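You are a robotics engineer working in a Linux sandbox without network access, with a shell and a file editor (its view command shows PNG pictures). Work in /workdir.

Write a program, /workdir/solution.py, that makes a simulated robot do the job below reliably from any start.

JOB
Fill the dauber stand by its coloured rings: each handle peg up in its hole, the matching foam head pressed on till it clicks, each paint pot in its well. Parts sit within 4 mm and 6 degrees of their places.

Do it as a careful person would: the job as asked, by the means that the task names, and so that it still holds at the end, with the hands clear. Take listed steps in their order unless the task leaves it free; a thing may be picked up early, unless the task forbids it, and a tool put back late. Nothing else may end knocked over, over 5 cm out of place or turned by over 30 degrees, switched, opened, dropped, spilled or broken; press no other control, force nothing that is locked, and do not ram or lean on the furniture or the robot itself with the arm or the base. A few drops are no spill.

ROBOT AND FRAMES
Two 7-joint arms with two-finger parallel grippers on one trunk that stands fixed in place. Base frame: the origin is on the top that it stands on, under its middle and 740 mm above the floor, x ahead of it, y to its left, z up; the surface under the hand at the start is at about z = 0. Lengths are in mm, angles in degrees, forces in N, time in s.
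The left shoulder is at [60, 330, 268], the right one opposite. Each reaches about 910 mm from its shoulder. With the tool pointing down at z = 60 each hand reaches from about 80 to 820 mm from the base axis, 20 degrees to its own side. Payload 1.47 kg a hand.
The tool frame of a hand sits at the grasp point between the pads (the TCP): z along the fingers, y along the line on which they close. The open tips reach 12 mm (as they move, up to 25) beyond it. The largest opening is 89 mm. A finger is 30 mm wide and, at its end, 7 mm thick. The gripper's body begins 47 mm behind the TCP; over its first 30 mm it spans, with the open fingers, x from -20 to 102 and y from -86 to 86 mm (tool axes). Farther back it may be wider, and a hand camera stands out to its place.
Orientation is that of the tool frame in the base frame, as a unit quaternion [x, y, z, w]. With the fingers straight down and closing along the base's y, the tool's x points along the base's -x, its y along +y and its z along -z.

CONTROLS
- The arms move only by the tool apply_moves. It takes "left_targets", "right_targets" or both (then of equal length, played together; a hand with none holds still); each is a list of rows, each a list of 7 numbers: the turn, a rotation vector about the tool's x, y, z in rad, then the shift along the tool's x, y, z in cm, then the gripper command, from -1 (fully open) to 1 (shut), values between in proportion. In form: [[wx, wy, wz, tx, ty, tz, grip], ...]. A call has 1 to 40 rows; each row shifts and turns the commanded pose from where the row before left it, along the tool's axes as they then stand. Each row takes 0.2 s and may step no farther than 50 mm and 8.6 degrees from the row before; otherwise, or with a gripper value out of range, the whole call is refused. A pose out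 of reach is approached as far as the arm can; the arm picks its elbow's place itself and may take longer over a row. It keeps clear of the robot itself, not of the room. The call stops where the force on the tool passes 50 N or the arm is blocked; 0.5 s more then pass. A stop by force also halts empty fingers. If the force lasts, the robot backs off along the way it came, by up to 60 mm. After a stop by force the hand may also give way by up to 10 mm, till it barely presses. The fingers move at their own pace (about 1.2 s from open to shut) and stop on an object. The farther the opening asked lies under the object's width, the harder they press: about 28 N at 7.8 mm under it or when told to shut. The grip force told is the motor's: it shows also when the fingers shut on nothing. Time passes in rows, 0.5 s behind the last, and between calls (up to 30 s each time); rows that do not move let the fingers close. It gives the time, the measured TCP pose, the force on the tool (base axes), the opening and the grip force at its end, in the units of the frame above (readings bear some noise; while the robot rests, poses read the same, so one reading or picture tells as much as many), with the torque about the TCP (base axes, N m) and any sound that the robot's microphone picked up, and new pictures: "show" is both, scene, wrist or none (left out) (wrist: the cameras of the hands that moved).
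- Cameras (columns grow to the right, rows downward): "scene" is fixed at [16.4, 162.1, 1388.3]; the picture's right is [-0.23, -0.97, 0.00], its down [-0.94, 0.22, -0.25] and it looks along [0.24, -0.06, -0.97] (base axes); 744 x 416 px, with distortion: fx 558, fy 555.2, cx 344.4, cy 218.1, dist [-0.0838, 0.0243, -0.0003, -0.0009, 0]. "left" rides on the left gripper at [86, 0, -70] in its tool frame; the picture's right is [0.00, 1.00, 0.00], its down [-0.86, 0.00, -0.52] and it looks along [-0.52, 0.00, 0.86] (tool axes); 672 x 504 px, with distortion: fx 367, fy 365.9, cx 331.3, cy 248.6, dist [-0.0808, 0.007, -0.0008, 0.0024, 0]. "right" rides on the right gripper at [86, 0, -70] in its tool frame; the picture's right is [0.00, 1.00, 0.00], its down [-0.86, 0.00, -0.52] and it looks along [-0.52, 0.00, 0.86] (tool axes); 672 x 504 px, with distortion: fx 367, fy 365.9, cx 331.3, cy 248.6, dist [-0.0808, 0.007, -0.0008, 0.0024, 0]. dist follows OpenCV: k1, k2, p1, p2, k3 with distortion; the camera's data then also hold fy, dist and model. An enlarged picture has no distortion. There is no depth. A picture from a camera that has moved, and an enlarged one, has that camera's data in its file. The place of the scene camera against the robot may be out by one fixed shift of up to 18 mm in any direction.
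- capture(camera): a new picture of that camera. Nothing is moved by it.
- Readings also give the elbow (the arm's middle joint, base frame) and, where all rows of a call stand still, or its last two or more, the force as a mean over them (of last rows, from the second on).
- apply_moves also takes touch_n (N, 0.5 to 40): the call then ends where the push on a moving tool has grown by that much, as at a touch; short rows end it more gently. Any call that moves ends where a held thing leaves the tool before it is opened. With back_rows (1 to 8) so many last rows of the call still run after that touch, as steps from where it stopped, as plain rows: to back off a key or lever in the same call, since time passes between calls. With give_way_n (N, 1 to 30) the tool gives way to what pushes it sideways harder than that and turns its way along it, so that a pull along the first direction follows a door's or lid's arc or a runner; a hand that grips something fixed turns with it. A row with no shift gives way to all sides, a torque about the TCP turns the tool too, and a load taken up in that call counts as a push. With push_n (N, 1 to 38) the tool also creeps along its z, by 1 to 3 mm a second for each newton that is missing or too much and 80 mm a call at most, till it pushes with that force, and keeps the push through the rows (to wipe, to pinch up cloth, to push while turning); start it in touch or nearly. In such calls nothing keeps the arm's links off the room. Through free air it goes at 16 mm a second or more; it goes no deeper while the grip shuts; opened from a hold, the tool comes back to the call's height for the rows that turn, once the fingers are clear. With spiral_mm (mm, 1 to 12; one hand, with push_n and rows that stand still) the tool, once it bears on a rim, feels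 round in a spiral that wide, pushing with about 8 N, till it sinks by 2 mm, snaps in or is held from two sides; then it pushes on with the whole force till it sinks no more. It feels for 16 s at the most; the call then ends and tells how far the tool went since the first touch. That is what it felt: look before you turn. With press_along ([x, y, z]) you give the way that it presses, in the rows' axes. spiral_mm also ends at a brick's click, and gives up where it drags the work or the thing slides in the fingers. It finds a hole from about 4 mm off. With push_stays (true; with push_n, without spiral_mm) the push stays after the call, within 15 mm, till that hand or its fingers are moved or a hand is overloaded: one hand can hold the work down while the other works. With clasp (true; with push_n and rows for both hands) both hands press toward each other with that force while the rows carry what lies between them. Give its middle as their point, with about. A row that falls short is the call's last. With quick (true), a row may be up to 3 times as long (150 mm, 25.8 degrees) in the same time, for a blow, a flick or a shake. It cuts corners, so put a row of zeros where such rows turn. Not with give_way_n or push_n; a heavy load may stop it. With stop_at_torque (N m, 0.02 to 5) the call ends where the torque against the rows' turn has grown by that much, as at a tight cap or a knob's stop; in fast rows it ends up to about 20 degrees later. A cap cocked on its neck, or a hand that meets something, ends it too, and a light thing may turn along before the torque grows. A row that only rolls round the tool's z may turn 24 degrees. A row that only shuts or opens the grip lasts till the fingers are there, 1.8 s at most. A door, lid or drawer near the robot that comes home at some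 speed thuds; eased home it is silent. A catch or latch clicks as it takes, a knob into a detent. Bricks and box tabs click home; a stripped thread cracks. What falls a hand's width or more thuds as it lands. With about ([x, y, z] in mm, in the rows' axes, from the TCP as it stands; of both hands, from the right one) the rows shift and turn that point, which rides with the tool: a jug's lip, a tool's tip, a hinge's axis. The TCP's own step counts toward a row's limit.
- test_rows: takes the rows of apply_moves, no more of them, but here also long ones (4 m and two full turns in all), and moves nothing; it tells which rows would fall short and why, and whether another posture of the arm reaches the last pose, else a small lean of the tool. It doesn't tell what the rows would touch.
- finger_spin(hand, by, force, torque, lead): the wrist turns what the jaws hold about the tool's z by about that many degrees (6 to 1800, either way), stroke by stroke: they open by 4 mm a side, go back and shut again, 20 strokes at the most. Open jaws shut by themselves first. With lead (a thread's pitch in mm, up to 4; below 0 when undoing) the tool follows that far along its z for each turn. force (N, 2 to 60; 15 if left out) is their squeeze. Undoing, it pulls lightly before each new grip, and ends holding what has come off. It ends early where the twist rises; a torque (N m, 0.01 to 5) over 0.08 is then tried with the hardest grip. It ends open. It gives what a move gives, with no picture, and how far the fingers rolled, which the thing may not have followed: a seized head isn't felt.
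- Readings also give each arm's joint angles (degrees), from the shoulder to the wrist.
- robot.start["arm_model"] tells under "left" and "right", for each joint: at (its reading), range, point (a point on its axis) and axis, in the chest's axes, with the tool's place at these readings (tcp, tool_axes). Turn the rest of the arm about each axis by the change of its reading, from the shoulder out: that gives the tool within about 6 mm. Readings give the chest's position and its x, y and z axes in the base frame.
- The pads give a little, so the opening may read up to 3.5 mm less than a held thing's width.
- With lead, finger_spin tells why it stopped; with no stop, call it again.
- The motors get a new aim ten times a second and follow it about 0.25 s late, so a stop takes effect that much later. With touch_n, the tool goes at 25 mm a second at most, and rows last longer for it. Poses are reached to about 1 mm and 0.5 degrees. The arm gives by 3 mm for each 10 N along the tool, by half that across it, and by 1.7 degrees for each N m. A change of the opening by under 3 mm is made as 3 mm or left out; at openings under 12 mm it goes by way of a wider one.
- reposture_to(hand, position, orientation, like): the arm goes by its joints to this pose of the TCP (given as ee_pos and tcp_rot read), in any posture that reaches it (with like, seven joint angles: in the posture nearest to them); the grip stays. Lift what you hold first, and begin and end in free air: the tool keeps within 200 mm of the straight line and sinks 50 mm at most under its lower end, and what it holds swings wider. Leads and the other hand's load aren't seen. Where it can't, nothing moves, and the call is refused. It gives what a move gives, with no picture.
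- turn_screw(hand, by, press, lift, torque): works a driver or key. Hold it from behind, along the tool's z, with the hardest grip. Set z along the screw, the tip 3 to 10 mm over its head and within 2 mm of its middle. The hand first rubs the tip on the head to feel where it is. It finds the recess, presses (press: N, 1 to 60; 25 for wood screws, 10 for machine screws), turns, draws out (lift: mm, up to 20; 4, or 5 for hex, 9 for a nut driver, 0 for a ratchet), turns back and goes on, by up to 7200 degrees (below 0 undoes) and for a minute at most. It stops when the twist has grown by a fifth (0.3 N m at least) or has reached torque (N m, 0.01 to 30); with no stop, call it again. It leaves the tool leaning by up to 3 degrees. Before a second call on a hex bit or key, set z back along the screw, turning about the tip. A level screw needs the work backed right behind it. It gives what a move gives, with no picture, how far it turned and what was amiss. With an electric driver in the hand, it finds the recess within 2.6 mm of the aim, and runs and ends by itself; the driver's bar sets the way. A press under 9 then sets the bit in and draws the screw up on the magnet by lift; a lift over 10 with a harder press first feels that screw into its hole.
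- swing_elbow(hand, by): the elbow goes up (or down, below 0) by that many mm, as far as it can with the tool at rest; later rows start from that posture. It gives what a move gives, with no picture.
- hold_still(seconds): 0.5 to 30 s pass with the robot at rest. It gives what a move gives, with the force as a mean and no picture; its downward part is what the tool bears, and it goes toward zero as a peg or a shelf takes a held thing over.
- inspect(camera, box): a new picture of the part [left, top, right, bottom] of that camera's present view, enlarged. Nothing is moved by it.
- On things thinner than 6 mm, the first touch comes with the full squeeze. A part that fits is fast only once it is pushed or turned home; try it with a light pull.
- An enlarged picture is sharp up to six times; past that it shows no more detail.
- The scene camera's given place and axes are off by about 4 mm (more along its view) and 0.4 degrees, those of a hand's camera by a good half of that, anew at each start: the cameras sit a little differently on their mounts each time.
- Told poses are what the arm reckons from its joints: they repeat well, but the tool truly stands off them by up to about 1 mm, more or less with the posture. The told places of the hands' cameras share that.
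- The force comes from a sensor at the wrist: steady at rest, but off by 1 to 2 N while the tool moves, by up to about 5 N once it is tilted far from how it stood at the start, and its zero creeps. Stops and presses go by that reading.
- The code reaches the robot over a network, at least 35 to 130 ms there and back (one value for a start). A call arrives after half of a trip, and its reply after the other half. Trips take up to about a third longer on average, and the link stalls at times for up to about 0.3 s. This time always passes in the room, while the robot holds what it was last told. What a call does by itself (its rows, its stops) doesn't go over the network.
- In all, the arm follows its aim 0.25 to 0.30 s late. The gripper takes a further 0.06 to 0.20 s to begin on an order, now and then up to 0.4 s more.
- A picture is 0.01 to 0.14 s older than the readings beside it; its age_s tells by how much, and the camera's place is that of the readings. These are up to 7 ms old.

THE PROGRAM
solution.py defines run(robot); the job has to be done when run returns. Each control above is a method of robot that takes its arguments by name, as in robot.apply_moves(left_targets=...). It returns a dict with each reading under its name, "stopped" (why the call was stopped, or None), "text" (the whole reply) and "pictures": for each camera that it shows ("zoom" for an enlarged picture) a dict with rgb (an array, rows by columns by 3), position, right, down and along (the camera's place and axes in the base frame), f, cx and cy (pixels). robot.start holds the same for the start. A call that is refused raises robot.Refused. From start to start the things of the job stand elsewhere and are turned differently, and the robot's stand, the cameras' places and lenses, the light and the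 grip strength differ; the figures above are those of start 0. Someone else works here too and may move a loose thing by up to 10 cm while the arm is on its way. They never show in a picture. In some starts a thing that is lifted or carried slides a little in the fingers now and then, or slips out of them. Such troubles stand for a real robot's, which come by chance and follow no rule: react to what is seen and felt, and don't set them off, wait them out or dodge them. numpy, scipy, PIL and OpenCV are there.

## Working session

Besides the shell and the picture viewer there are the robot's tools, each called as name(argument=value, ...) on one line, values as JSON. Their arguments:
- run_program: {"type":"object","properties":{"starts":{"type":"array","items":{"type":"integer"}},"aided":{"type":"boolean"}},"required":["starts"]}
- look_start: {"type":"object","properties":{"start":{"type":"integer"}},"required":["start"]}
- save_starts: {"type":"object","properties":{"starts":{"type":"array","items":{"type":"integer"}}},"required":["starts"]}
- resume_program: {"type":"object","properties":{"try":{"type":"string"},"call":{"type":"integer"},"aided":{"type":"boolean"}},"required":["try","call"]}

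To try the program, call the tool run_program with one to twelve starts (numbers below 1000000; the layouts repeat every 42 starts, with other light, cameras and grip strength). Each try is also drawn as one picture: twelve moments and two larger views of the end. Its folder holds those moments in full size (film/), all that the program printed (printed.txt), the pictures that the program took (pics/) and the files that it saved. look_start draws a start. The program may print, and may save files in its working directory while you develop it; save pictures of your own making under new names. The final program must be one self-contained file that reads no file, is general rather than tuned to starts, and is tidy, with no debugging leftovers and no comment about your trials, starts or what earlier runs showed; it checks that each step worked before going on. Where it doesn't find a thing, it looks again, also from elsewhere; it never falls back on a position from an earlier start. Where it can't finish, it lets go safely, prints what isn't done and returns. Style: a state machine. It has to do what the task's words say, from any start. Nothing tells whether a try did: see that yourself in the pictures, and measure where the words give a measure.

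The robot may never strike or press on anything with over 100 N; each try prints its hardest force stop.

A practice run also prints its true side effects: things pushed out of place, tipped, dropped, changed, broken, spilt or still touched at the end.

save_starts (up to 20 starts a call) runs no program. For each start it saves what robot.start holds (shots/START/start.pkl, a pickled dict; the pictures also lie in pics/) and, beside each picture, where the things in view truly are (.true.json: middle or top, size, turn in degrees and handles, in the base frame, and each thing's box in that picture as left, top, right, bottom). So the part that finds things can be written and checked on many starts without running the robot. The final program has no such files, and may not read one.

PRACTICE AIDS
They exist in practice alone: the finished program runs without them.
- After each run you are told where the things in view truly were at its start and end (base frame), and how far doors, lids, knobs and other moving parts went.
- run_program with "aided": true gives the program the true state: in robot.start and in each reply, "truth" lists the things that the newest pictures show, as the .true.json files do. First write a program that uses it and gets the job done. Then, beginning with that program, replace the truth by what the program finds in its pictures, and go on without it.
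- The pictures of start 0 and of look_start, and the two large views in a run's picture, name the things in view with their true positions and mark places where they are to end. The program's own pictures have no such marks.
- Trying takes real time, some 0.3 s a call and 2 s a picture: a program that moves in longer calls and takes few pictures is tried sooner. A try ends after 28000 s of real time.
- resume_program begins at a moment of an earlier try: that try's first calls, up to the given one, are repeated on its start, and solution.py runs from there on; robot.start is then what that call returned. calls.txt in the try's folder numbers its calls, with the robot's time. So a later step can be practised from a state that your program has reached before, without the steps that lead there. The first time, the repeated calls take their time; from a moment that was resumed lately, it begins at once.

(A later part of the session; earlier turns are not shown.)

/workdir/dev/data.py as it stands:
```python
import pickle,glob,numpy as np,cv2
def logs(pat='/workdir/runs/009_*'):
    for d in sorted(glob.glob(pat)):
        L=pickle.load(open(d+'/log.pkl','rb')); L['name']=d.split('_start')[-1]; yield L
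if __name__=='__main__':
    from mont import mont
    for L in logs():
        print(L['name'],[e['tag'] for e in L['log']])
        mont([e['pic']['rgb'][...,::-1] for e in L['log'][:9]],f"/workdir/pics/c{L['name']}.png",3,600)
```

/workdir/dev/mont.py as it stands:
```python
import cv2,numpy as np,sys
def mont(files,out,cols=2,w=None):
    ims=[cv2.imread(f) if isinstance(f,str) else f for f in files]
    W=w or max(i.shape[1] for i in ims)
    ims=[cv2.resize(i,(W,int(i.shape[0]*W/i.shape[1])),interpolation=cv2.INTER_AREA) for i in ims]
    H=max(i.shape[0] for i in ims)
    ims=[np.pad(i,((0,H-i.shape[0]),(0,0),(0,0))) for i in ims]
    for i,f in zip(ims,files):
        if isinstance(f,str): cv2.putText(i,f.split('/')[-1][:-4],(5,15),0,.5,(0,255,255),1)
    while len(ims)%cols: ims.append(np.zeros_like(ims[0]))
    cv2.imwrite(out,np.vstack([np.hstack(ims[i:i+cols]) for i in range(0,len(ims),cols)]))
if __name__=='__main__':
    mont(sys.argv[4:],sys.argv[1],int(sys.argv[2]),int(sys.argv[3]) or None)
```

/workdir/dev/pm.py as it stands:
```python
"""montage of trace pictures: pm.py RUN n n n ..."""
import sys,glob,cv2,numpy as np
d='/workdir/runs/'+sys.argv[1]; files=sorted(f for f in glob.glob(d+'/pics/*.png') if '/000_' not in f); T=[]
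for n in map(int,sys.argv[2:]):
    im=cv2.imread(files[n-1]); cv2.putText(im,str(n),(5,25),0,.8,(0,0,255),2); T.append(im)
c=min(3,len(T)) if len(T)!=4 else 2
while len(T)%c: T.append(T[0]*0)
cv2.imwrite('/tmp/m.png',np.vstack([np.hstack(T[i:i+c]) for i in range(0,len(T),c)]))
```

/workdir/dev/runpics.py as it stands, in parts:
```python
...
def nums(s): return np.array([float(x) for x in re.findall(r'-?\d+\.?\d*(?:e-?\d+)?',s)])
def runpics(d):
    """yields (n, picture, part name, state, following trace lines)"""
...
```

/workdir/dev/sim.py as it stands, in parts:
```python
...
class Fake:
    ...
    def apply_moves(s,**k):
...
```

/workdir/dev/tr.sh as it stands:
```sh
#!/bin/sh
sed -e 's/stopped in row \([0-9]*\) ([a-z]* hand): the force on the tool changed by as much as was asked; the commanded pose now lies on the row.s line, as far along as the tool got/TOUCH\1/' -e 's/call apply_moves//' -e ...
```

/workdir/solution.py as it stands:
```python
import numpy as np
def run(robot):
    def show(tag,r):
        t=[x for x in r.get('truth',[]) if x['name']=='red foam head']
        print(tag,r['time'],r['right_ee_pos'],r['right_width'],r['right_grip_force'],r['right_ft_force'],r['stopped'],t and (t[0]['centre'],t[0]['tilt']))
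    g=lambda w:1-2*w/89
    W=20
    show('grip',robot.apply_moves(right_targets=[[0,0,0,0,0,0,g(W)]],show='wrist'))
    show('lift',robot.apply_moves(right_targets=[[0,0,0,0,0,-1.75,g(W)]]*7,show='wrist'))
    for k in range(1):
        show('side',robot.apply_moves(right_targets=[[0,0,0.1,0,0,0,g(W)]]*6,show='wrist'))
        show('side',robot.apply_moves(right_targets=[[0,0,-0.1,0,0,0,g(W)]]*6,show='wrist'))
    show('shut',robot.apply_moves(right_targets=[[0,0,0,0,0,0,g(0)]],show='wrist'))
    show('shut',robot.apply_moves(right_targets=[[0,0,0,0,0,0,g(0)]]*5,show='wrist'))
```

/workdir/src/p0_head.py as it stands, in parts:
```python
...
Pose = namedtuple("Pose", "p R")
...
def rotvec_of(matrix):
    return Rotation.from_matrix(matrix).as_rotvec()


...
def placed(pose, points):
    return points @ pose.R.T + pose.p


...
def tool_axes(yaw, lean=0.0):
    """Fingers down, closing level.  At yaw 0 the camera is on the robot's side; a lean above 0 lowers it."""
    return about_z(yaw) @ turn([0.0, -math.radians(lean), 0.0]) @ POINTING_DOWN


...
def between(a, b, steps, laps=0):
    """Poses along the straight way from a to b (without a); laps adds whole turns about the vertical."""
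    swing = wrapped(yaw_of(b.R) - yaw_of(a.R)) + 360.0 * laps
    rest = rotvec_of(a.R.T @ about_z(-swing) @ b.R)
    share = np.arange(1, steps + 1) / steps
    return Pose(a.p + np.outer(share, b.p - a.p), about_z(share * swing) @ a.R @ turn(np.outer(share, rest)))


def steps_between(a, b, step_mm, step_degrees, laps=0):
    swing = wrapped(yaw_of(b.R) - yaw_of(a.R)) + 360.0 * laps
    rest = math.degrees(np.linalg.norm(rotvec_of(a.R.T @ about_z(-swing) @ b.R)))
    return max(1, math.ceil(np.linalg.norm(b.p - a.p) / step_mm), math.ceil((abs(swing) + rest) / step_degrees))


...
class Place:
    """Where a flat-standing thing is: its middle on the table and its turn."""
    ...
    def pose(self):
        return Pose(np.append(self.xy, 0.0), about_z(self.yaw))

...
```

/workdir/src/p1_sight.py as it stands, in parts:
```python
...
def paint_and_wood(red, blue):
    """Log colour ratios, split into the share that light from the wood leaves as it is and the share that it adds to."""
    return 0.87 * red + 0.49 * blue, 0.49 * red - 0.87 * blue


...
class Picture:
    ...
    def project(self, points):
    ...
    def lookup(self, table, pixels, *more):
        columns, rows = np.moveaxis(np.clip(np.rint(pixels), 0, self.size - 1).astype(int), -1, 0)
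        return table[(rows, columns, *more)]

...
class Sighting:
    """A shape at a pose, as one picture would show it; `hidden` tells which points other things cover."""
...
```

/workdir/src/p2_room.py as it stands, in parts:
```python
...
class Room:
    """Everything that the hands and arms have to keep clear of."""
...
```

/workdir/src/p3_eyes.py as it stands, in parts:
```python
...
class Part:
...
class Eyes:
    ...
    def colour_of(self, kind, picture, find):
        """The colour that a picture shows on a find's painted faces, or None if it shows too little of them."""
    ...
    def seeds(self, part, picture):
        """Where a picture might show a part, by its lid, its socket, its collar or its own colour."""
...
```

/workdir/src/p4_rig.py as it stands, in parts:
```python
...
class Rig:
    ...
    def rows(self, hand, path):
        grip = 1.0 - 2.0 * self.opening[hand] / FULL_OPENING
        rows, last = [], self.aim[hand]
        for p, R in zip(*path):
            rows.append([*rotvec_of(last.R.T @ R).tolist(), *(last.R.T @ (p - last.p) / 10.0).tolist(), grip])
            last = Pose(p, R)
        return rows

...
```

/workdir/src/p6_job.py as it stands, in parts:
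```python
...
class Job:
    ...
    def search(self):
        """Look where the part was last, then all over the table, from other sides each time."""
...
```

View /tmp/m.png

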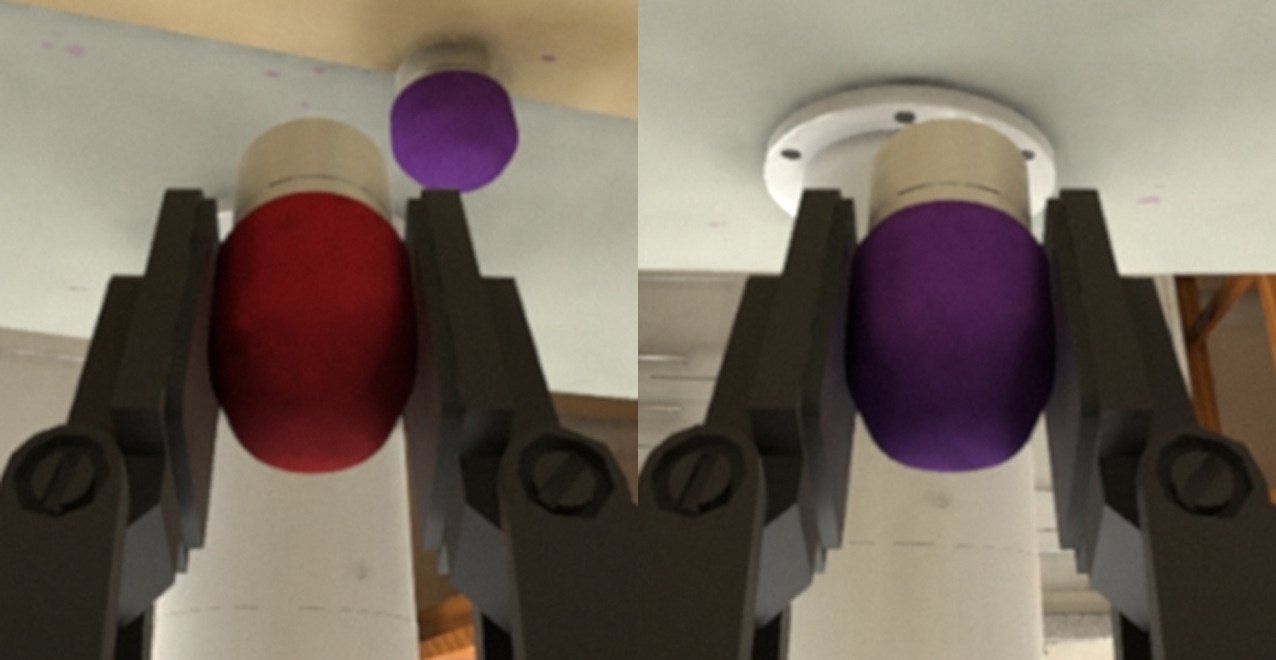

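```bash
cd /workdir; cat src/p0_head.py > solution.py; cat >> solution.py <<'EOF'
def run(robot):
    r=[robot.start]; W=[20]
    def cur(): return Pose(np.array(r[0]['right_ee_pos']),Rotation.from_quat(r[0]['right_tcp_rot']).as_matrix())
    def go(p,R,step=40,**k):
        a=cur(); b=Pose(np.array(p,float),R); P=between(a,b,steps_between(a,b,step,8)); rows=[]
        for p,R in zip(*P): rows.append([*rotvec_of(a.R.T@R).tolist(),*(a.R.T@(p-a.p)/10).tolist(),1-2*W[0]/89]); a=Pose(p,R)
        x=r[0]=robot.apply_moves(right_targets=rows,show='wrist',**k)
        t=[(t['centre'],t['tilt']) for t in x.get('truth',[]) if t['name'] in('red foam head','red dauber handle')]
        print(x['time'],x['right_ee_pos'],x['right_width'],x['right_grip_force'],x['right_ft_force'],bool(x['stopped']),[l for l in x['text'].splitlines() if 'heard' in l],t)
    a=cur(); go(a.p,a.R); go(a.p+[0,0,140],a.R); R=tool_axes(-120,18.3)
    go([349.0,-130.2,174],R); go([349.0,-130.2,153],R,8); go([349.0,-130.2,122],R,3,touch_n=16.0)
    W[0]=56; a=cur(); go(a.p,a.R); go(a.p+[0,0,54],a.R,20)
EOF
```

```text
(no output)
```

resume_program(try="016_start55", call=173, aided=true)

```text
start 55: the program ran to its end; ended at 346 s after 7 calls; force stops 0; side effects: none; picture: runs/020_start55/film.png
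truly, at the start (base frame, mm): white dauber handle middle [337.0, 148.0, 57.0], turned -90.0 degrees; white paint pot middle [362.0, -523.0, 17.0], turned -178.0 degrees; pink dauber handle middle [255.0, 148.0, 57.0], turned -90.0 degrees; pink paint pot middle [495.0, 133.0, 32.0], turned -111.0 degrees; purple dauber handle middle [337.0, 224.0, 57.0], turned -90.0 degrees; purple paint pot middle [409.0, -233.0, 32.0], turned 61.0 degrees; red dauber handle middle [255.0, 300.0, 57.0], turned -90.0 degrees; red paint pot middle [389.0, 287.0, 32.0], turned 38.0 degrees; green dauber handle middle [255.0, 224.0, 57.0], turned -90.0 degrees; green paint pot middle [472.0, -316.0, 32.0], turned 26.0 degrees; white foam head middle [242.0, -474.0, 30.0], turned -160.0 degrees; pink foam head middle [347.0, -405.0, 30.0], turned 12.0 degrees; purple foam head middle [209.0, -347.0, 30.0], turned 172.0 degrees; red foam head middle [255.0, -288.0, 30.0], turned -90.0 degrees; green foam head middle [337.0, -288.0, 30.0], turned -90.0 degrees; dauber stand middle [318.0, -70.0, 29.0], turned -90.0 degrees
truly, at the end (base frame, mm): white dauber handle middle [347.0, 58.0, 65.0], turned -105.0 degrees; white paint pot middle [362.0, -523.0, 17.0], turned -178.0 degrees; pink dauber handle middle [347.0, -6.0, 65.0], turned -75.0 degrees; pink paint pot middle [495.0, 133.0, 32.0], turned -111.0 degrees; purple dauber handle middle [347.0, -70.0, 65.0], turned -105.0 degrees; purple paint pot middle [409.0, -233.0, 32.0], turned 61.0 degrees; red dauber handle middle [347.0, -134.0, 65.0], turned -75.0 degrees; red paint pot middle [389.0, 287.0, 32.0], turned 38.0 degrees; green dauber handle middle [347.0, -198.0, 65.0], turned 135.0 degrees; green paint pot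 middle [472.0, -316.0, 32.0], turned 26.0 degrees; white foam head middle [242.0, -474.0, 30.0], turned -160.0 degrees; pink foam head middle [347.0, -405.0, 30.0], turned 12.0 degrees; purple foam head middle [209.0, -347.0, 30.0], turned 172.0 degrees; red foam head middle [347.0, -134.0, 124.0], turned -45.0 degrees; green foam head middle [347.0, -198.0, 124.0], turned -90.0 degrees; dauber stand middle [318.0, -70.0, 29.0], turned -90.0 degrees
336.2 [258.2, -286.2, 44.4] 28.8 22.2 [-1.0, -0.6, 2.7] False [] [([347.0, -134.0, 65.0], 0), ([255.0, -287.0, 30.0], 0)]
337.6 [257.5, -287.2, 182.1] 28.4 26.0 [-0.7, -0.4, -0.6] False [] [([347.0, -134.0, 65.0], 0), ([254.0, -288.0, 168.0], 0)]
340.0 [349.2, -129.4, 173.7] 39.6 28.2 [-0.6, -0.6, -0.3] False [] [([347.0, -134.0, 65.0], 0), ([347.0, -133.0, 160.0], 0)]
341.3 [349.3, -130.6, 154.0] 40.4 27.5 [-0.4, -0.6, -0.1] False [] [([347.0, -134.0, 65.0], 0), ([347.0, -134.0, 141.0], 0)]
343.9 [350.0, -130.3, 137.5] 40.4 27.9 [-0.6, -0.3, 1.4] True ['heard: snap'] [([347.0, -134.0, 65.0], 1), ([348.0, -133.0, 124.0], 2)]
345.1 [348.7, -131.2, 137.3] 55.6 0.0 [-0.4, -0.3, -0.2] False [] [([347.0, -134.0, 65.0], 0), ([347.0, -134.0, 124.0], 1)]
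346.4 [349.5, -130.5, 191.2] 55.6 0.1 [-0.8, -0.5, -0.2] False [] [([347.0, -134.0, 65.0], 0), ([347.0, -134.0, 124.0], 1)]
```

```bash
cd /workdir; f=runs/016_start72/trace.txt; grep -n -A5 -e "^APPROACH green pot" -e "^APPROACH red pot" $f | dev/tr.sh | cut -c1-200 | head -50; grep -n "seen red pot\|seen green pot" $f; echo; f=runs/016_start76/trace.txt; grep -n "seen" $f | cut -c1-130| tail -22; grep -n -A3 "^APPROACH white pot" $f | head -12 | cut -c1-250;  grep -n -B4 "no way" $f | cut -c1-250
```

```text
289:APPROACH green pot t 632.6
290- plan left pitch 24.0 HOME cost 47
291- pic 57 left [469.8, -278.0, 117.4] w 49.9 yaw -90 lean 24 track 3.1 0.48
292- examine False 0.00 pot v0 [ 472.8 -309.7 31.4] tilt 0.2 ERR [ 33.8 -42.7 -0.6] /0
293- >> the green pot is not where it was seen
294-CHOOSE green pot t 647.9
295:APPROACH red pot t 647.9
296- plan left pitch 24.0 HOME cost 29
297- pic 58 left [387.6, 316.4, 115.9] w 49.9 yaw -135 lean 24 track 1.2 0.13
298- examine False 0.00 pot v0 [364.3 293. 31.5] tilt 0.1 ERR [ 0.3 0. -0.5] /0
299- >> the red pot is not where it was seen
300-CHOOSE red pot t 656.6
--
371:APPROACH green pot t 854.8
372- plan left pitch 24.0 HOME cost 45
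373- pic 85 left [447.5, -235.0, 116.4] w 49.9 yaw -105 lean 24 track 0.9 0.39
374- examine True 0.78 pot v1 [ 439.3 -267.2 31.9] tilt 0.2 ERR [ 0.3 -0.2 -0.1] /0
375-GRASP green pot t 864.0
376-CARRY green pot t 873.5
33:      seen red pot 0.77 v2 [364.3 293.   31.5] tilt 0.1 ERR [ 0.3  0.  -0.5] /0
34:      seen green pot 0.83 v3 [ 472.8 -309.7   31.4] tilt 0.2 ERR [-0.2  0.3 -0.6] /0

19:      seen white handle 0.71 v3 [337.2 197.8  57.1] tilt 0.1 ERR [ 0.2 -0.2  0.1] /0
20:      seen pink handle 0.74 v3 [256.3 198.   57.1] tilt 0.1 ERR [ 1.3 -0.   0.1] /0
21:      seen purple handle 0.64 v3 [337.  273.8  57.1] tilt 0.1 ERR [ 0.  -0.2  0.1] /0
22:      seen red handle 0.80 v3 [255.1 349.7  57. ] tilt 0.1 ERR [ 0.1 -0.3  0. ] /0
23:      seen green handle 0.77 v3 [255.3 273.7  57.1] tilt 0.0 ERR [ 0.3 -0.3  0.1] /0
24:      seen white head 0.60 v2 [ 172.1 -424.9   19.8] tilt 88.7 ERR [ 1.1 -0.9 -0.2] /88
25:      seen pink head 0.69 v3 [ 330.4 -332.1   30.2] tilt 0.1 ERR [ 1.4 -1.1  0.2] /0
26:      seen purple head 0.83 v2 [  36.8 -192.4   21.2] tilt 0.0 ERR [ 2.8 -0.4  0.2] /0
27:      seen red head 0.72 v3 [ 174.5 -166.6   21.3] tilt 0.1 ERR [ 1.5 -0.6  0.3] /0
28:      seen green head 0.86 v3 [ 338.6 -238.9   30.1] tilt 0.1 ERR [ 1.6 -0.9  0.1] /0
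29:      seen white pot 0.47 v3 [ 339.2 -390.1   27.5] tilt 178.5 ERR [ 2.2 -0.1 -4.5] /0
30:      seen pink pot 0.76 v3 [502.2 137.   31.7] tilt 0.0 ERR [ 0.2 -0.  -0.3] /0
31:      seen purple pot 0.70 v3 [ 407.1 -200.9   31.2] tilt 0.1 ERR [ 1.1 -0.9 -0.8] /0
32:      seen red pot 0.78 v2 [385.1 300.   31.6] tilt 0.2 ERR [ 0.1  0.  -0.4] /0
33:      seen green pot 0.80 v3 [ 438.4 -292.    31.5] tilt 0.1 ERR [ 1.4 -1.  -0.5] /0
504:APPROACH white pot t 860.0
505-  >> approach: no hand can get at the white pot
506-  !! SETBACK
507-RECOVER white pot t 860.0
--
509:APPROACH white pot t 860.0
510-  >> approach: no hand can get at the white pot
511-  !! SETBACK
512-RECOVER white pot t 860.0
--
514:APPROACH white pot t 860.0
515-  >> approach: no hand can get at the white pot
341-    test_rows [  27.1 -182.7  107.5] left hand would fall short: row 29, 30, 31, 32, 33 (row 29: the arm would meet the other arm; short by 45.0 mm and 1.0 degrees; no clear posture reaches the last pose from here; it does with the tool turned by
342-    test_rows [  27.1 -182.7  107.5] left hand would fall short: row 24, 25, 26, 27, 28, 29, 30, 31 (row 24: the arm would meet the other arm; short by 21.0 mm and 0.0 degrees; no clear posture reaches the last pose from here; it does with the to
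343-    test_rows [  27.1 -182.7  107.5] left hand would fall short: row 23, 24, 25, 26, 27, 28, 29, 30 (row 23: the arm would meet the other arm; short by 20.0 mm and 1.0 degrees; no clear posture reaches the last pose from here; it does with the to
344-    test_rows [  27.1 -182.7  107.5] left hand would fall short: row 29, 30, 31, 32, 33 (row 29: the arm would meet the other arm; short by 45.0 mm and 1.0 degrees; no clear posture reaches the last pose from here; it does with the tool turned by
345:  >> approach: no way for the left hand
```

```bash
cd /workdir; f=runs/016_start81/trace.txt; grep -n -B7 -A3 "no way" $f | dev/tr.sh | cut -c1-330;  grep -n -B8 -A22 "fingers missed" $f | dev/tr.sh| cut -c1-230
```

```text
207- {'touch_n': 16.0} t 450.8 stopped: TOUCH11 ['heard: snap'] z [348.3 -17.2 137.4] w 40.4 F [0.5, 0.1, 1.3]
208-RELEASE purple head t 450.8
209- pic 41 right [347.2, -17.4, 191.0] w 56.0 yaw -120 lean 12 track 1.2 0.32
210- at_home purple head 0.89 share 1.00 [347.5 -19.7 124.1] tilt 0.4 ERR [ 0.5 0.3 -0.9] /2
211-CHOOSE purple head t 454.6
212-APPROACH white head t 454.6
213- plan right pitch -151.0 LYING cost 67
214: >> approach: no way for the right hand
215- !! SETBACK
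216-RECOVER white head t 454.6
217-CHOOSE white head t 454.6
218-APPROACH white head t 454.6
219- plan right pitch -151.0 LYING cost 97
220: >> approach: no way for the right hand
221- !! SETBACK
222-RECOVER white head t 454.6
223-CHOOSE white head t 454.6
324- pic 60 right [288.7, -19.3, 113.4] w 50.0 yaw 0 lean 24 track 0.4 0.00
325- at_home purple pot 0.84 share 0.84 [292.8 -18.9 37.8] tilt 0.1 ERR [-0.2 1.1 -0.2] /0
326-CHOOSE purple pot t 692.3
327-APPROACH white pot t 692.3
328- plan right pitch 24.0 HOME cost 17
329- pic 61 right [382.1, -348.5, 116.4] w 50.0 yaw -75 lean 24 track 0.8 0.24
330- examine True 0.88 pot v3 [ 391.6 -379.9 31.7] tilt 0.1 ERR [ 0.6 0.1 -0.3] /0
331-GRASP white pot t 700.1
332: >> grasp: the fingers missed the white pot
333- !! SETBACK
334-RECOVER white pot t 710.3
335-CHOOSE white pot t 710.3
336-APPROACH green pot t 710.3
337- plan right pitch 18.0 HOME cost 24
338- pic 62 right [454.8, -338.2, 120.1] w 50.0 yaw -75 lean 18 track 0.7 0.30
339- examine True 0.88 pot v2 [ 461.8 -362.5 31.6] tilt 0.2 ERR [ 0.8 0.5 -0.4] /0
340- seen white pot 0.71 v1 [ 320.3 -382.6 31.5] tilt 0.1 ERR [ 0.3 0.4 -0.5] /0
341-GRASP green pot t 714.2
342-CARRY green pot t 729.3
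343-ALIGN green pot t 735.1
344- pic 63 right [287.7, -146.7, 92.7] w 33.6 yaw -15 lean 17 track 1.4 0.58
345- in_hand 0.79 foot [10.2 0.5 44. ] was [10.4 0. 43.8] axis [-17.2 -0.5] was [-17.4 -0. ] [ 291.1 -147.3 70.2] tilt 0.4 ERR [0.1 0.7 0.2] /0
346- track_stand True [318.84, -19.2] -0.21
347-INSERT green pot t 736.4
348- sink_to [ 0.3 -0.1 -0.2] t 740.2
349- {'touch_n': 5.0} t 742.5 stopped: TOUCH7 [] z [ 289.1 -146.7 60.4] w 33.6 F [-0.7, -1.0, 1.0]
350-RELEASE green pot t 742.5
351- pic 64 right [288.4, -146.4, 114.2] w 50.0 yaw -15 lean 17 track 0.8 0.11
352- at_home green pot 0.87 share 0.84 [ 292.6 -147.1 37.6] tilt 0.1 ERR [ 0.6 0.9 -0.4] /0
353-CHOOSE green pot t 746.8
354-APPROACH white pot t 746.8
```

```bash
cd /workdir; sed -n 300,330p runs/016_start72/trace.txt | dev/tr.sh | cut -c1-150; python dev/pm.py 016_start72 58 59 60 61 62 63
```

```text
SEARCH red pot t 656.6
 pic 59 left [387.8, 291.0, 186.3] w 88.8 yaw -180 lean -9 track 0.4 0.13
 at_home red pot 0.00 share 0.00 [ 292.7 -134.6 37.5] tilt 0.0 ERR [ -71.3 -427.6 5.5] /0
 pic 60 left [354.1, 272.1, 186.2] w 88.8 yaw 70 lean -9 track 0.5 0.25
 at_home red pot 0.00 share 0.00 [ 292.7 -134.6 37.5] tilt 0.0 ERR [ -71.3 -427.6 5.5] /0
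 pic 61 left [358.8, 315.5, 187.0] w 88.8 yaw -70 lean -9 track 0.9 0.12
 at_home red pot 0.00 share 0.00 [ 292.7 -134.6 37.5] tilt 0.0 ERR [ -71.3 -427.6 5.5] /0
 pic 62 left [492.2, 45.9, 186.5] w 88.8 yaw -160 lean -9 track 0.3 0.11
 at_home red pot 0.00 share 0.39 [ 292.3 -134. 37.5] tilt 0.0 ERR [ -71.7 -427. 5.5] /0
 pic 63 left [492.8, 316.7, 185.9] w 88.8 yaw -160 lean -9 track 1.0 0.11
 at_home red pot 0.00 share 0.00 [ 292.7 -134.6 37.5] tilt 0.0 ERR [ -71.3 -427.6 5.5] /0
 pic 64 left [324.6, 328.0, 177.3] w 88.8 yaw -160 lean 4 track 0.2 0.50
 at_home red pot 0.00 share 0.00 [ 292.7 -134.6 37.5] tilt 0.0 ERR [ -71.3 -427.6 5.5] /0
 pic 65 left [233.0, 66.2, 185.5] w 88.8 yaw -160 lean -9 track 1.2 0.34
 at_home red pot 0.02 share 0.73 [ 294.6 -134.1 37.5] tilt 0.0 ERR [ -69.4 -427.1 5.5] /0
 >> a view is left out: no way for the left hand
 >> a view is left out: no way for the left hand
 pic 66 right [493.2, -169.9, 187.9] w 88.8 yaw -160 lean -9 track 1.5 0.24
 at_home red pot 0.04 share 0.25 [ 292.8 -134.3 37.5] tilt 0.0 ERR [ -71.2 -427.3 5.5] /0
 pic 67 right [491.3, -441.9, 187.6] w 88.8 yaw -160 lean -9 track 1.6 0.08
 at_home red pot 0.00 share 0.00 [ 292.7 -134.6 37.5] tilt 0.0 ERR [ -71.3 -427.6 5.5] /0
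 pic 68 right [293.4, -439.9, 187.2] w 88.8 yaw -160 lean -9 track 1.5 0.11
 at_home red pot 0.00 share 0.00 [ 292.7 -134.6 37.5] tilt 0.0 ERR [ -71.3 -427.6 5.5] /0
 pic 69 right [265.5, -180.0, 178.2] w 88.8 yaw -160 lean 4 track 0.9 0.25
 at_home red pot 0.07 share 0.78 [ 292.1 -134.8 37.5] tilt 0.1 ERR [ -71.9 -427.8 5.5] /0
 pic 70 right [116.1, -108.9, 177.3] w 88.8 yaw -160 lean 4 track 0.8 0.24
 at_home red pot 0.00 share 0.00 [ 292.7 -134.6 37.5] tilt 0.0 ERR [ -71.3 -427.6 5.5] /0
 pic 71 right [53.3, -484.9, 188.8] w 88.8 yaw -140 lean -21 track 0.5 0.13
 at_home red pot 0.00 share 0.00 [ 292.7 -134.6 37.5] tilt 0.0 ERR [ -71.3 -427.6 5.5] /0
 >> search: the red pot is nowhere to be seen
```

View /tmp/m.png

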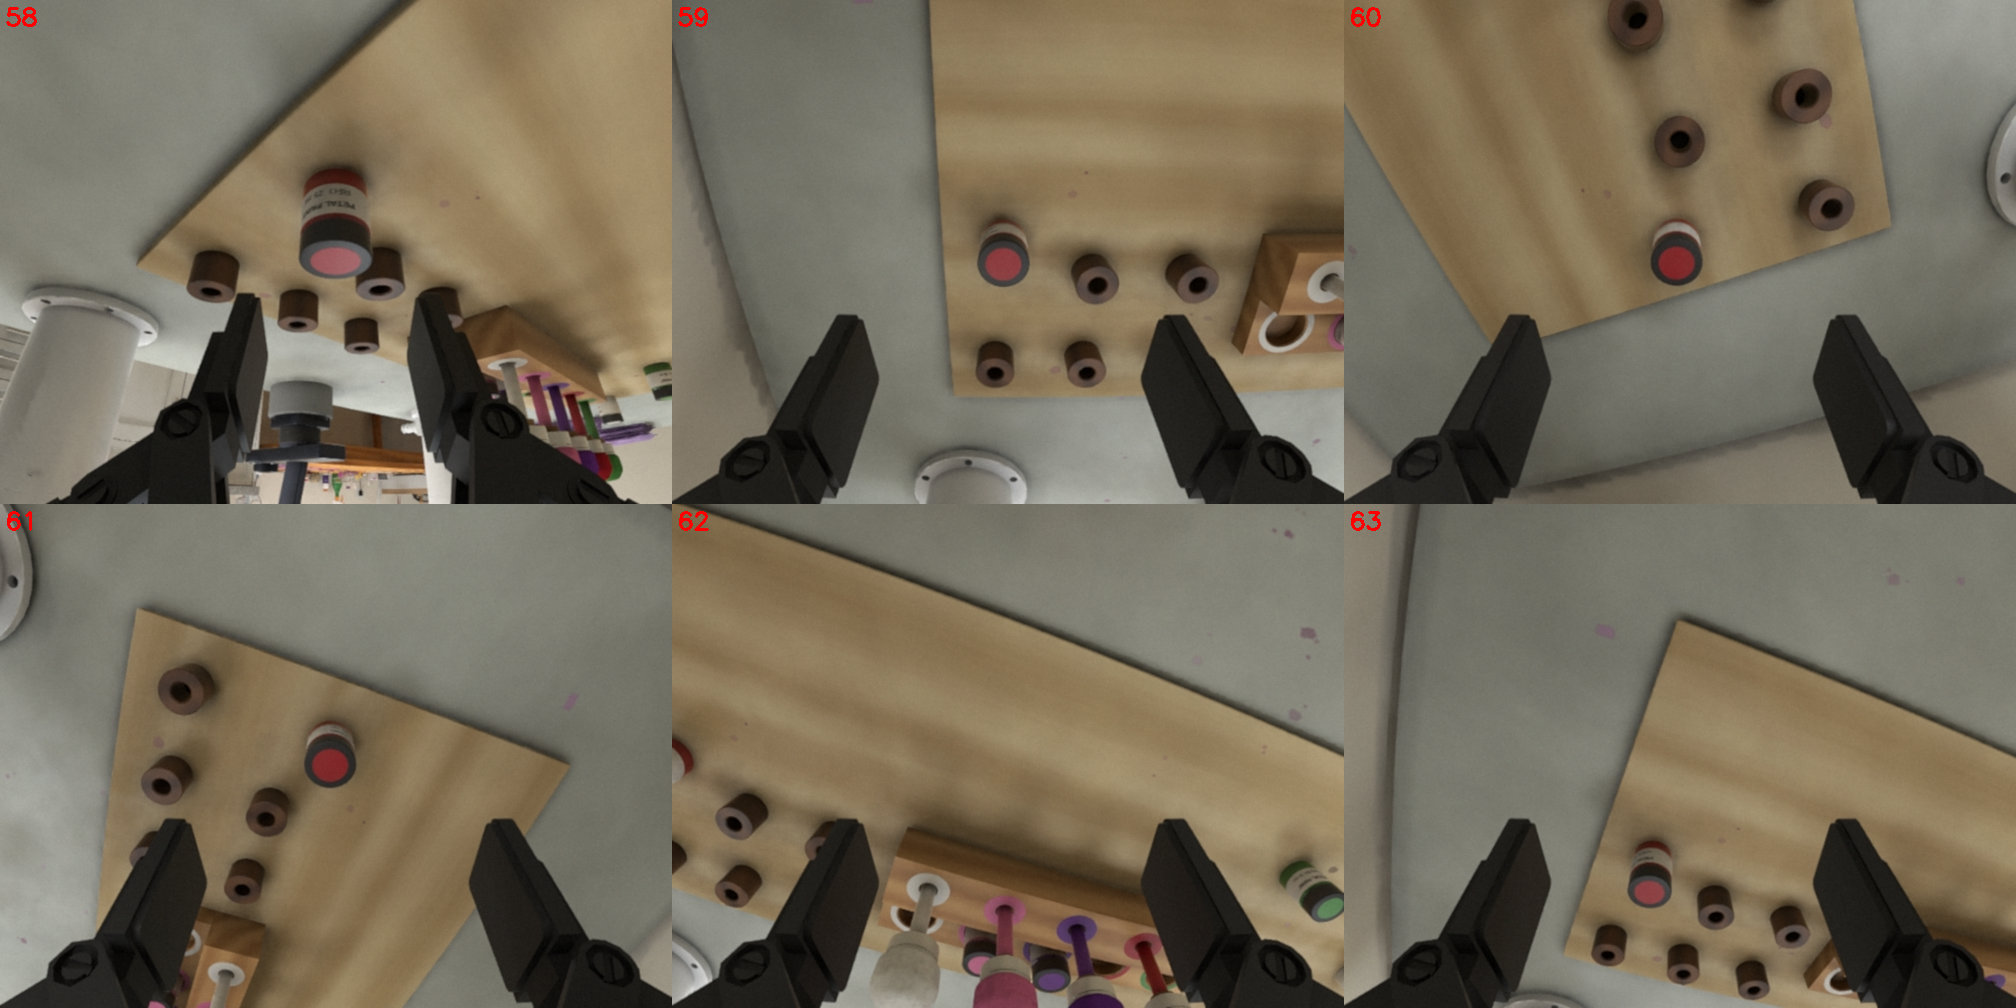

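```bash
cd /workdir/dev; cat vis.py | head -40; cat v13.py | head -40
```

```text
"""dev helpers: load solution pieces, make Pictures from logs, overlays"""
import numpy as np,cv2,pickle,glob,sys,time
from mont import mont
from data import logs
np.set_printoptions(precision=2,suppress=True,linewidth=220)
src=''.join(open(f).read() for f in sorted(glob.glob('/workdir/src/p*.py')))
open('/tmp/all_src.py','w').write(src)
exec(compile(src,'/tmp/all_src.py','exec'),globals())
def pictures(L,cams=None):
    cams=cams or {h:Camera() for h in HANDS}; out=[]
    for h in HANDS:
        es=[e for e in L['log'] if e['hand']==h]; m=cams[h].told_mount
        def tcp(e):
            c=e['pic']; return c['position']-np.column_stack([c['right'],c['down'],c['along']])@m.R.T@m.p
        off=np.mean([tcp(e)-e['pose'][0] for e in es],0)
        for e in es:
            P=Picture(e['pic'],cams[h],tcp(e)-off,e['width']); P.tag=e['tag']; P.hand=h; P.raw=e['pic']['rgb']; out.append(P)
    return out,cams
def overlay(P,sights,zoom=3,box=None):
    if box is None:
        px=np.vstack([s.pixels for s in sights]); c=(px.min(0)+px.max(0))/2; r=(px.max(0)-px.min(0)).max()/2+10; box=(*(c-r),*(c+r)); zoom=300/(2*r)
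    x0,y0,x1,y1=box; M=np.array([[zoom,0,-zoom*x0],[0,zoom,-zoom*y0]],float)
    im=cv2.warpAffine(np.ascontiguousarray(P.raw[...,::-1]),M,(int(round((x1-x0)*zoom)),int(round((y1-y0)*zoom))),flags=cv2.INTER_CUBIC)
    for s in sights:
        for i,p in enumerate(s.pixels):
            q=1 if s.quality is None else s.quality[i]
            cv2.circle(im,tuple(np.rint((p-[x0,y0])*zoom*16).astype(int)),16,(0,int(255*q),int(255*(1-q))),-1,cv2.LINE_AA,4)
    return im
def label(im,t): cv2.putText(im,t,(3,14),0,.45,(0,255,255),1); return im
def calib(L,Ps,h,extra=False):
    cam=[P for P in Ps if P.hand==h][0].camera; pics=[P for P in Ps if P.hand==h and P.tag=='cal']; c=np.array(L['truth']['dauber stand']['centre'][:2])
    rings=Rings([4,3,2,1,0]); m=cam.told_mount
    def pose_of(x):
        cam.mount=Pose(m.p+x[4:7],m.R@turn(np.radians(x[7:10]))); return Pose(np.array([c[0]+x[0],c[1]+x[1],x[2]]),about_z(x[3]))
    x=fit(rings,pics,pose_of,np.zeros(10),lambda x:np.r_[x[2]/1.5,x[4:7]/3,x[7:]/.4],(8,4,2,2))
    pose=pose_of(x); S=[Sighting(P,rings,pose) for P in pics]; sc=[s.score() for s in S]
    return x,pose,S,sc
def setup(L,verbose=False):
    room=Room({'left':np.array([60,330,268.]),'right':np.array([60,-330,268.])},500); eyes=Eyes(room)
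    room.parts={(k,c):Part(k,c) for k in KINDS for c in range(5)}
from runpics import *
np.set_printoptions(precision=1,floatmode='fixed',sign='+')
ims=[]; E={}
for d in ['012_start1','011_start0','012_start10','012_start6','012_start19']:
    last=None
    for n,get,part,held,true in inhand_cases('/workdir/runs/'+d):
        if last==(n-1,part.name) or d=='012_start1' and n>42: continue
        last=(n,part.name)
        P=get(); tool=P.tool; pivot=part.solid.middle; L=about_z(yaw_of(tool.R)); ax=held.R[:,2]
        squash = np.diag([1.0, min(1.0, P.width / (2 * part.solid.radius)) if part.kind == "head" else 1.0, 1.0])
        def pose_of(x):
            pose = moved(held, pivot, x); return joined(tool, Pose(squash @ pose.p, squash @ pose.R))
        s=f"{d[4:]:8s} {n} {part.name:14s} w{P.width} lean {math.degrees(math.asin(-(L.T@tool.R)[2,0])):3.0f} prior {(placed(joined(tool,held),pivot)-true)@L}"
        E.setdefault((part.kind,'prior'),[]).append((placed(joined(tool,held),pivot)-true)@L)
        for sg,tl in ((1,2),(.35,1),(.15,.5)):
            best=[]
            for sl in (0,4,9,-5):
                start=np.append(-sl*ax,[0,0.])
                x=fit(part.solid,[P],pose_of,start,lambda x:np.append(((x-start)[:3]@held.R)/(sg,max(sg,.5),3.0),x[3:]/tl),(9,4,2))
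                S=Sighting(P,part.solid,pose_of(x)); best.append((S.score()-.003*abs(sl),x,S))
            sc,x,S=max(best,key=lambda b:b[0]); pose=joined(tool,moved(held,pivot,x)); e=(placed(pose,pivot)-true)@L
            s+=f" | {sc:.2f} {e} {np.degrees(pose.R[:,2]@L)[0]:+.1f}"; E.setdefault((part.kind,sg),[]).append(e)
        if part.kind!='handle': print(s)
for k,v in E.items(): print(k,np.mean(v,0),np.std(v,0))
```

```bash
cd /workdir/dev; cat > rp.py <<'EOF'
from runpics import *
def world(d):
    """room+eyes as after the calibration of a run; pictures by number"""
    d='/workdir/runs/'+d; L=open(d+'/trace.txt').read()
    room=Room({'left':np.array([60,330,268.]),'right':np.array([60,-330,268.])},500); eyes=Eyes(room)
    room.parts={(k,c):Part(k,c) for k in KINDS for c in range(5)}
    m=re.findall(r'calibrate True (\[.*?\]) (\S+) .*board (\[.*?\])',L)[-1]
    room.stand=Place(nums(m[0]),float(m[1])); room.board=Place(nums(m[2]),0.0); eyes.ring_colours=[4,3,2,1,0]
    return room,eyes,{n:(get,name,state,lines) for n,get,name,state,lines in runpics(d)}
def truths(d):
    L=open('/workdir/runs/'+d+'/trace.txt').read(); T={}
    for m in re.finditer(r'seen (\w+) (\w+) [\d.]+ v\d (\[.*?\]) tilt \S+ ERR (\[.*?\]) /(\d+)',L):
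        T.setdefault((m[2],COLOURS.index(m[1])),(nums(m[3])-nums(m[4]),float(m[5])))
    return T
EOF
cat > /tmp/t.py <<'EOF'
from rp import *
room,eyes,P=world('016_start72'); part=room.parts['pot',RED]; pos=np.array([364,293,9.])
for n in (58,59,60,61,63):
    p=P[n][0](); pose=Pose(pos,np.eye(3)); mid=placed(pose,part.solid.middle)
    f=eyes.search(part,[p],Seed(p.project(mid),22.5,RESTS['pot']),14.); fb=eyes.search(eyes.blanks['pot'],[p],Seed(p.project(mid),22.5,RESTS['pot']),14.)
    S=Sighting(p,eyes.blanks['pot'].solid,pose); px=S.patches[S.materials==PAINTED]
    print(n,round(f.score,2),round(fb.score,2),f.pose.p,eyes.colour_of('pot',p,f),len(px),np.array(paint_and_wood(*np.median(p.lookup(p.chroma,px),axis=0))),'seeds',[np.round(s.pixel-p.project(pos+39*UP)) for s in eyes.seeds(eyes.blanks['pot'],p)][:3], 'lid',p.lookup(p.rgb,p.project(pos+45*UP)),p.lookup(p.chroma,p.project(pos+45*UP)))
EOF
PYTHONPATH=. python /tmp/t.py
```

```text
Traceback (most recent call last):
  File "/tmp/t.py", line 1, in <module>
    from rp import *
  File "/workdir/dev/rp.py", line 1, in <module>
    from runpics import *
  File "/workdir/dev/runpics.py", line 1, in <module>
    from vis import *
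  File "/workdir/dev/vis.py", line 2, in <module>
    import numpy as np,cv2,pickle,glob,sys,time
ModuleNotFoundError: No module named 'cv2'
```

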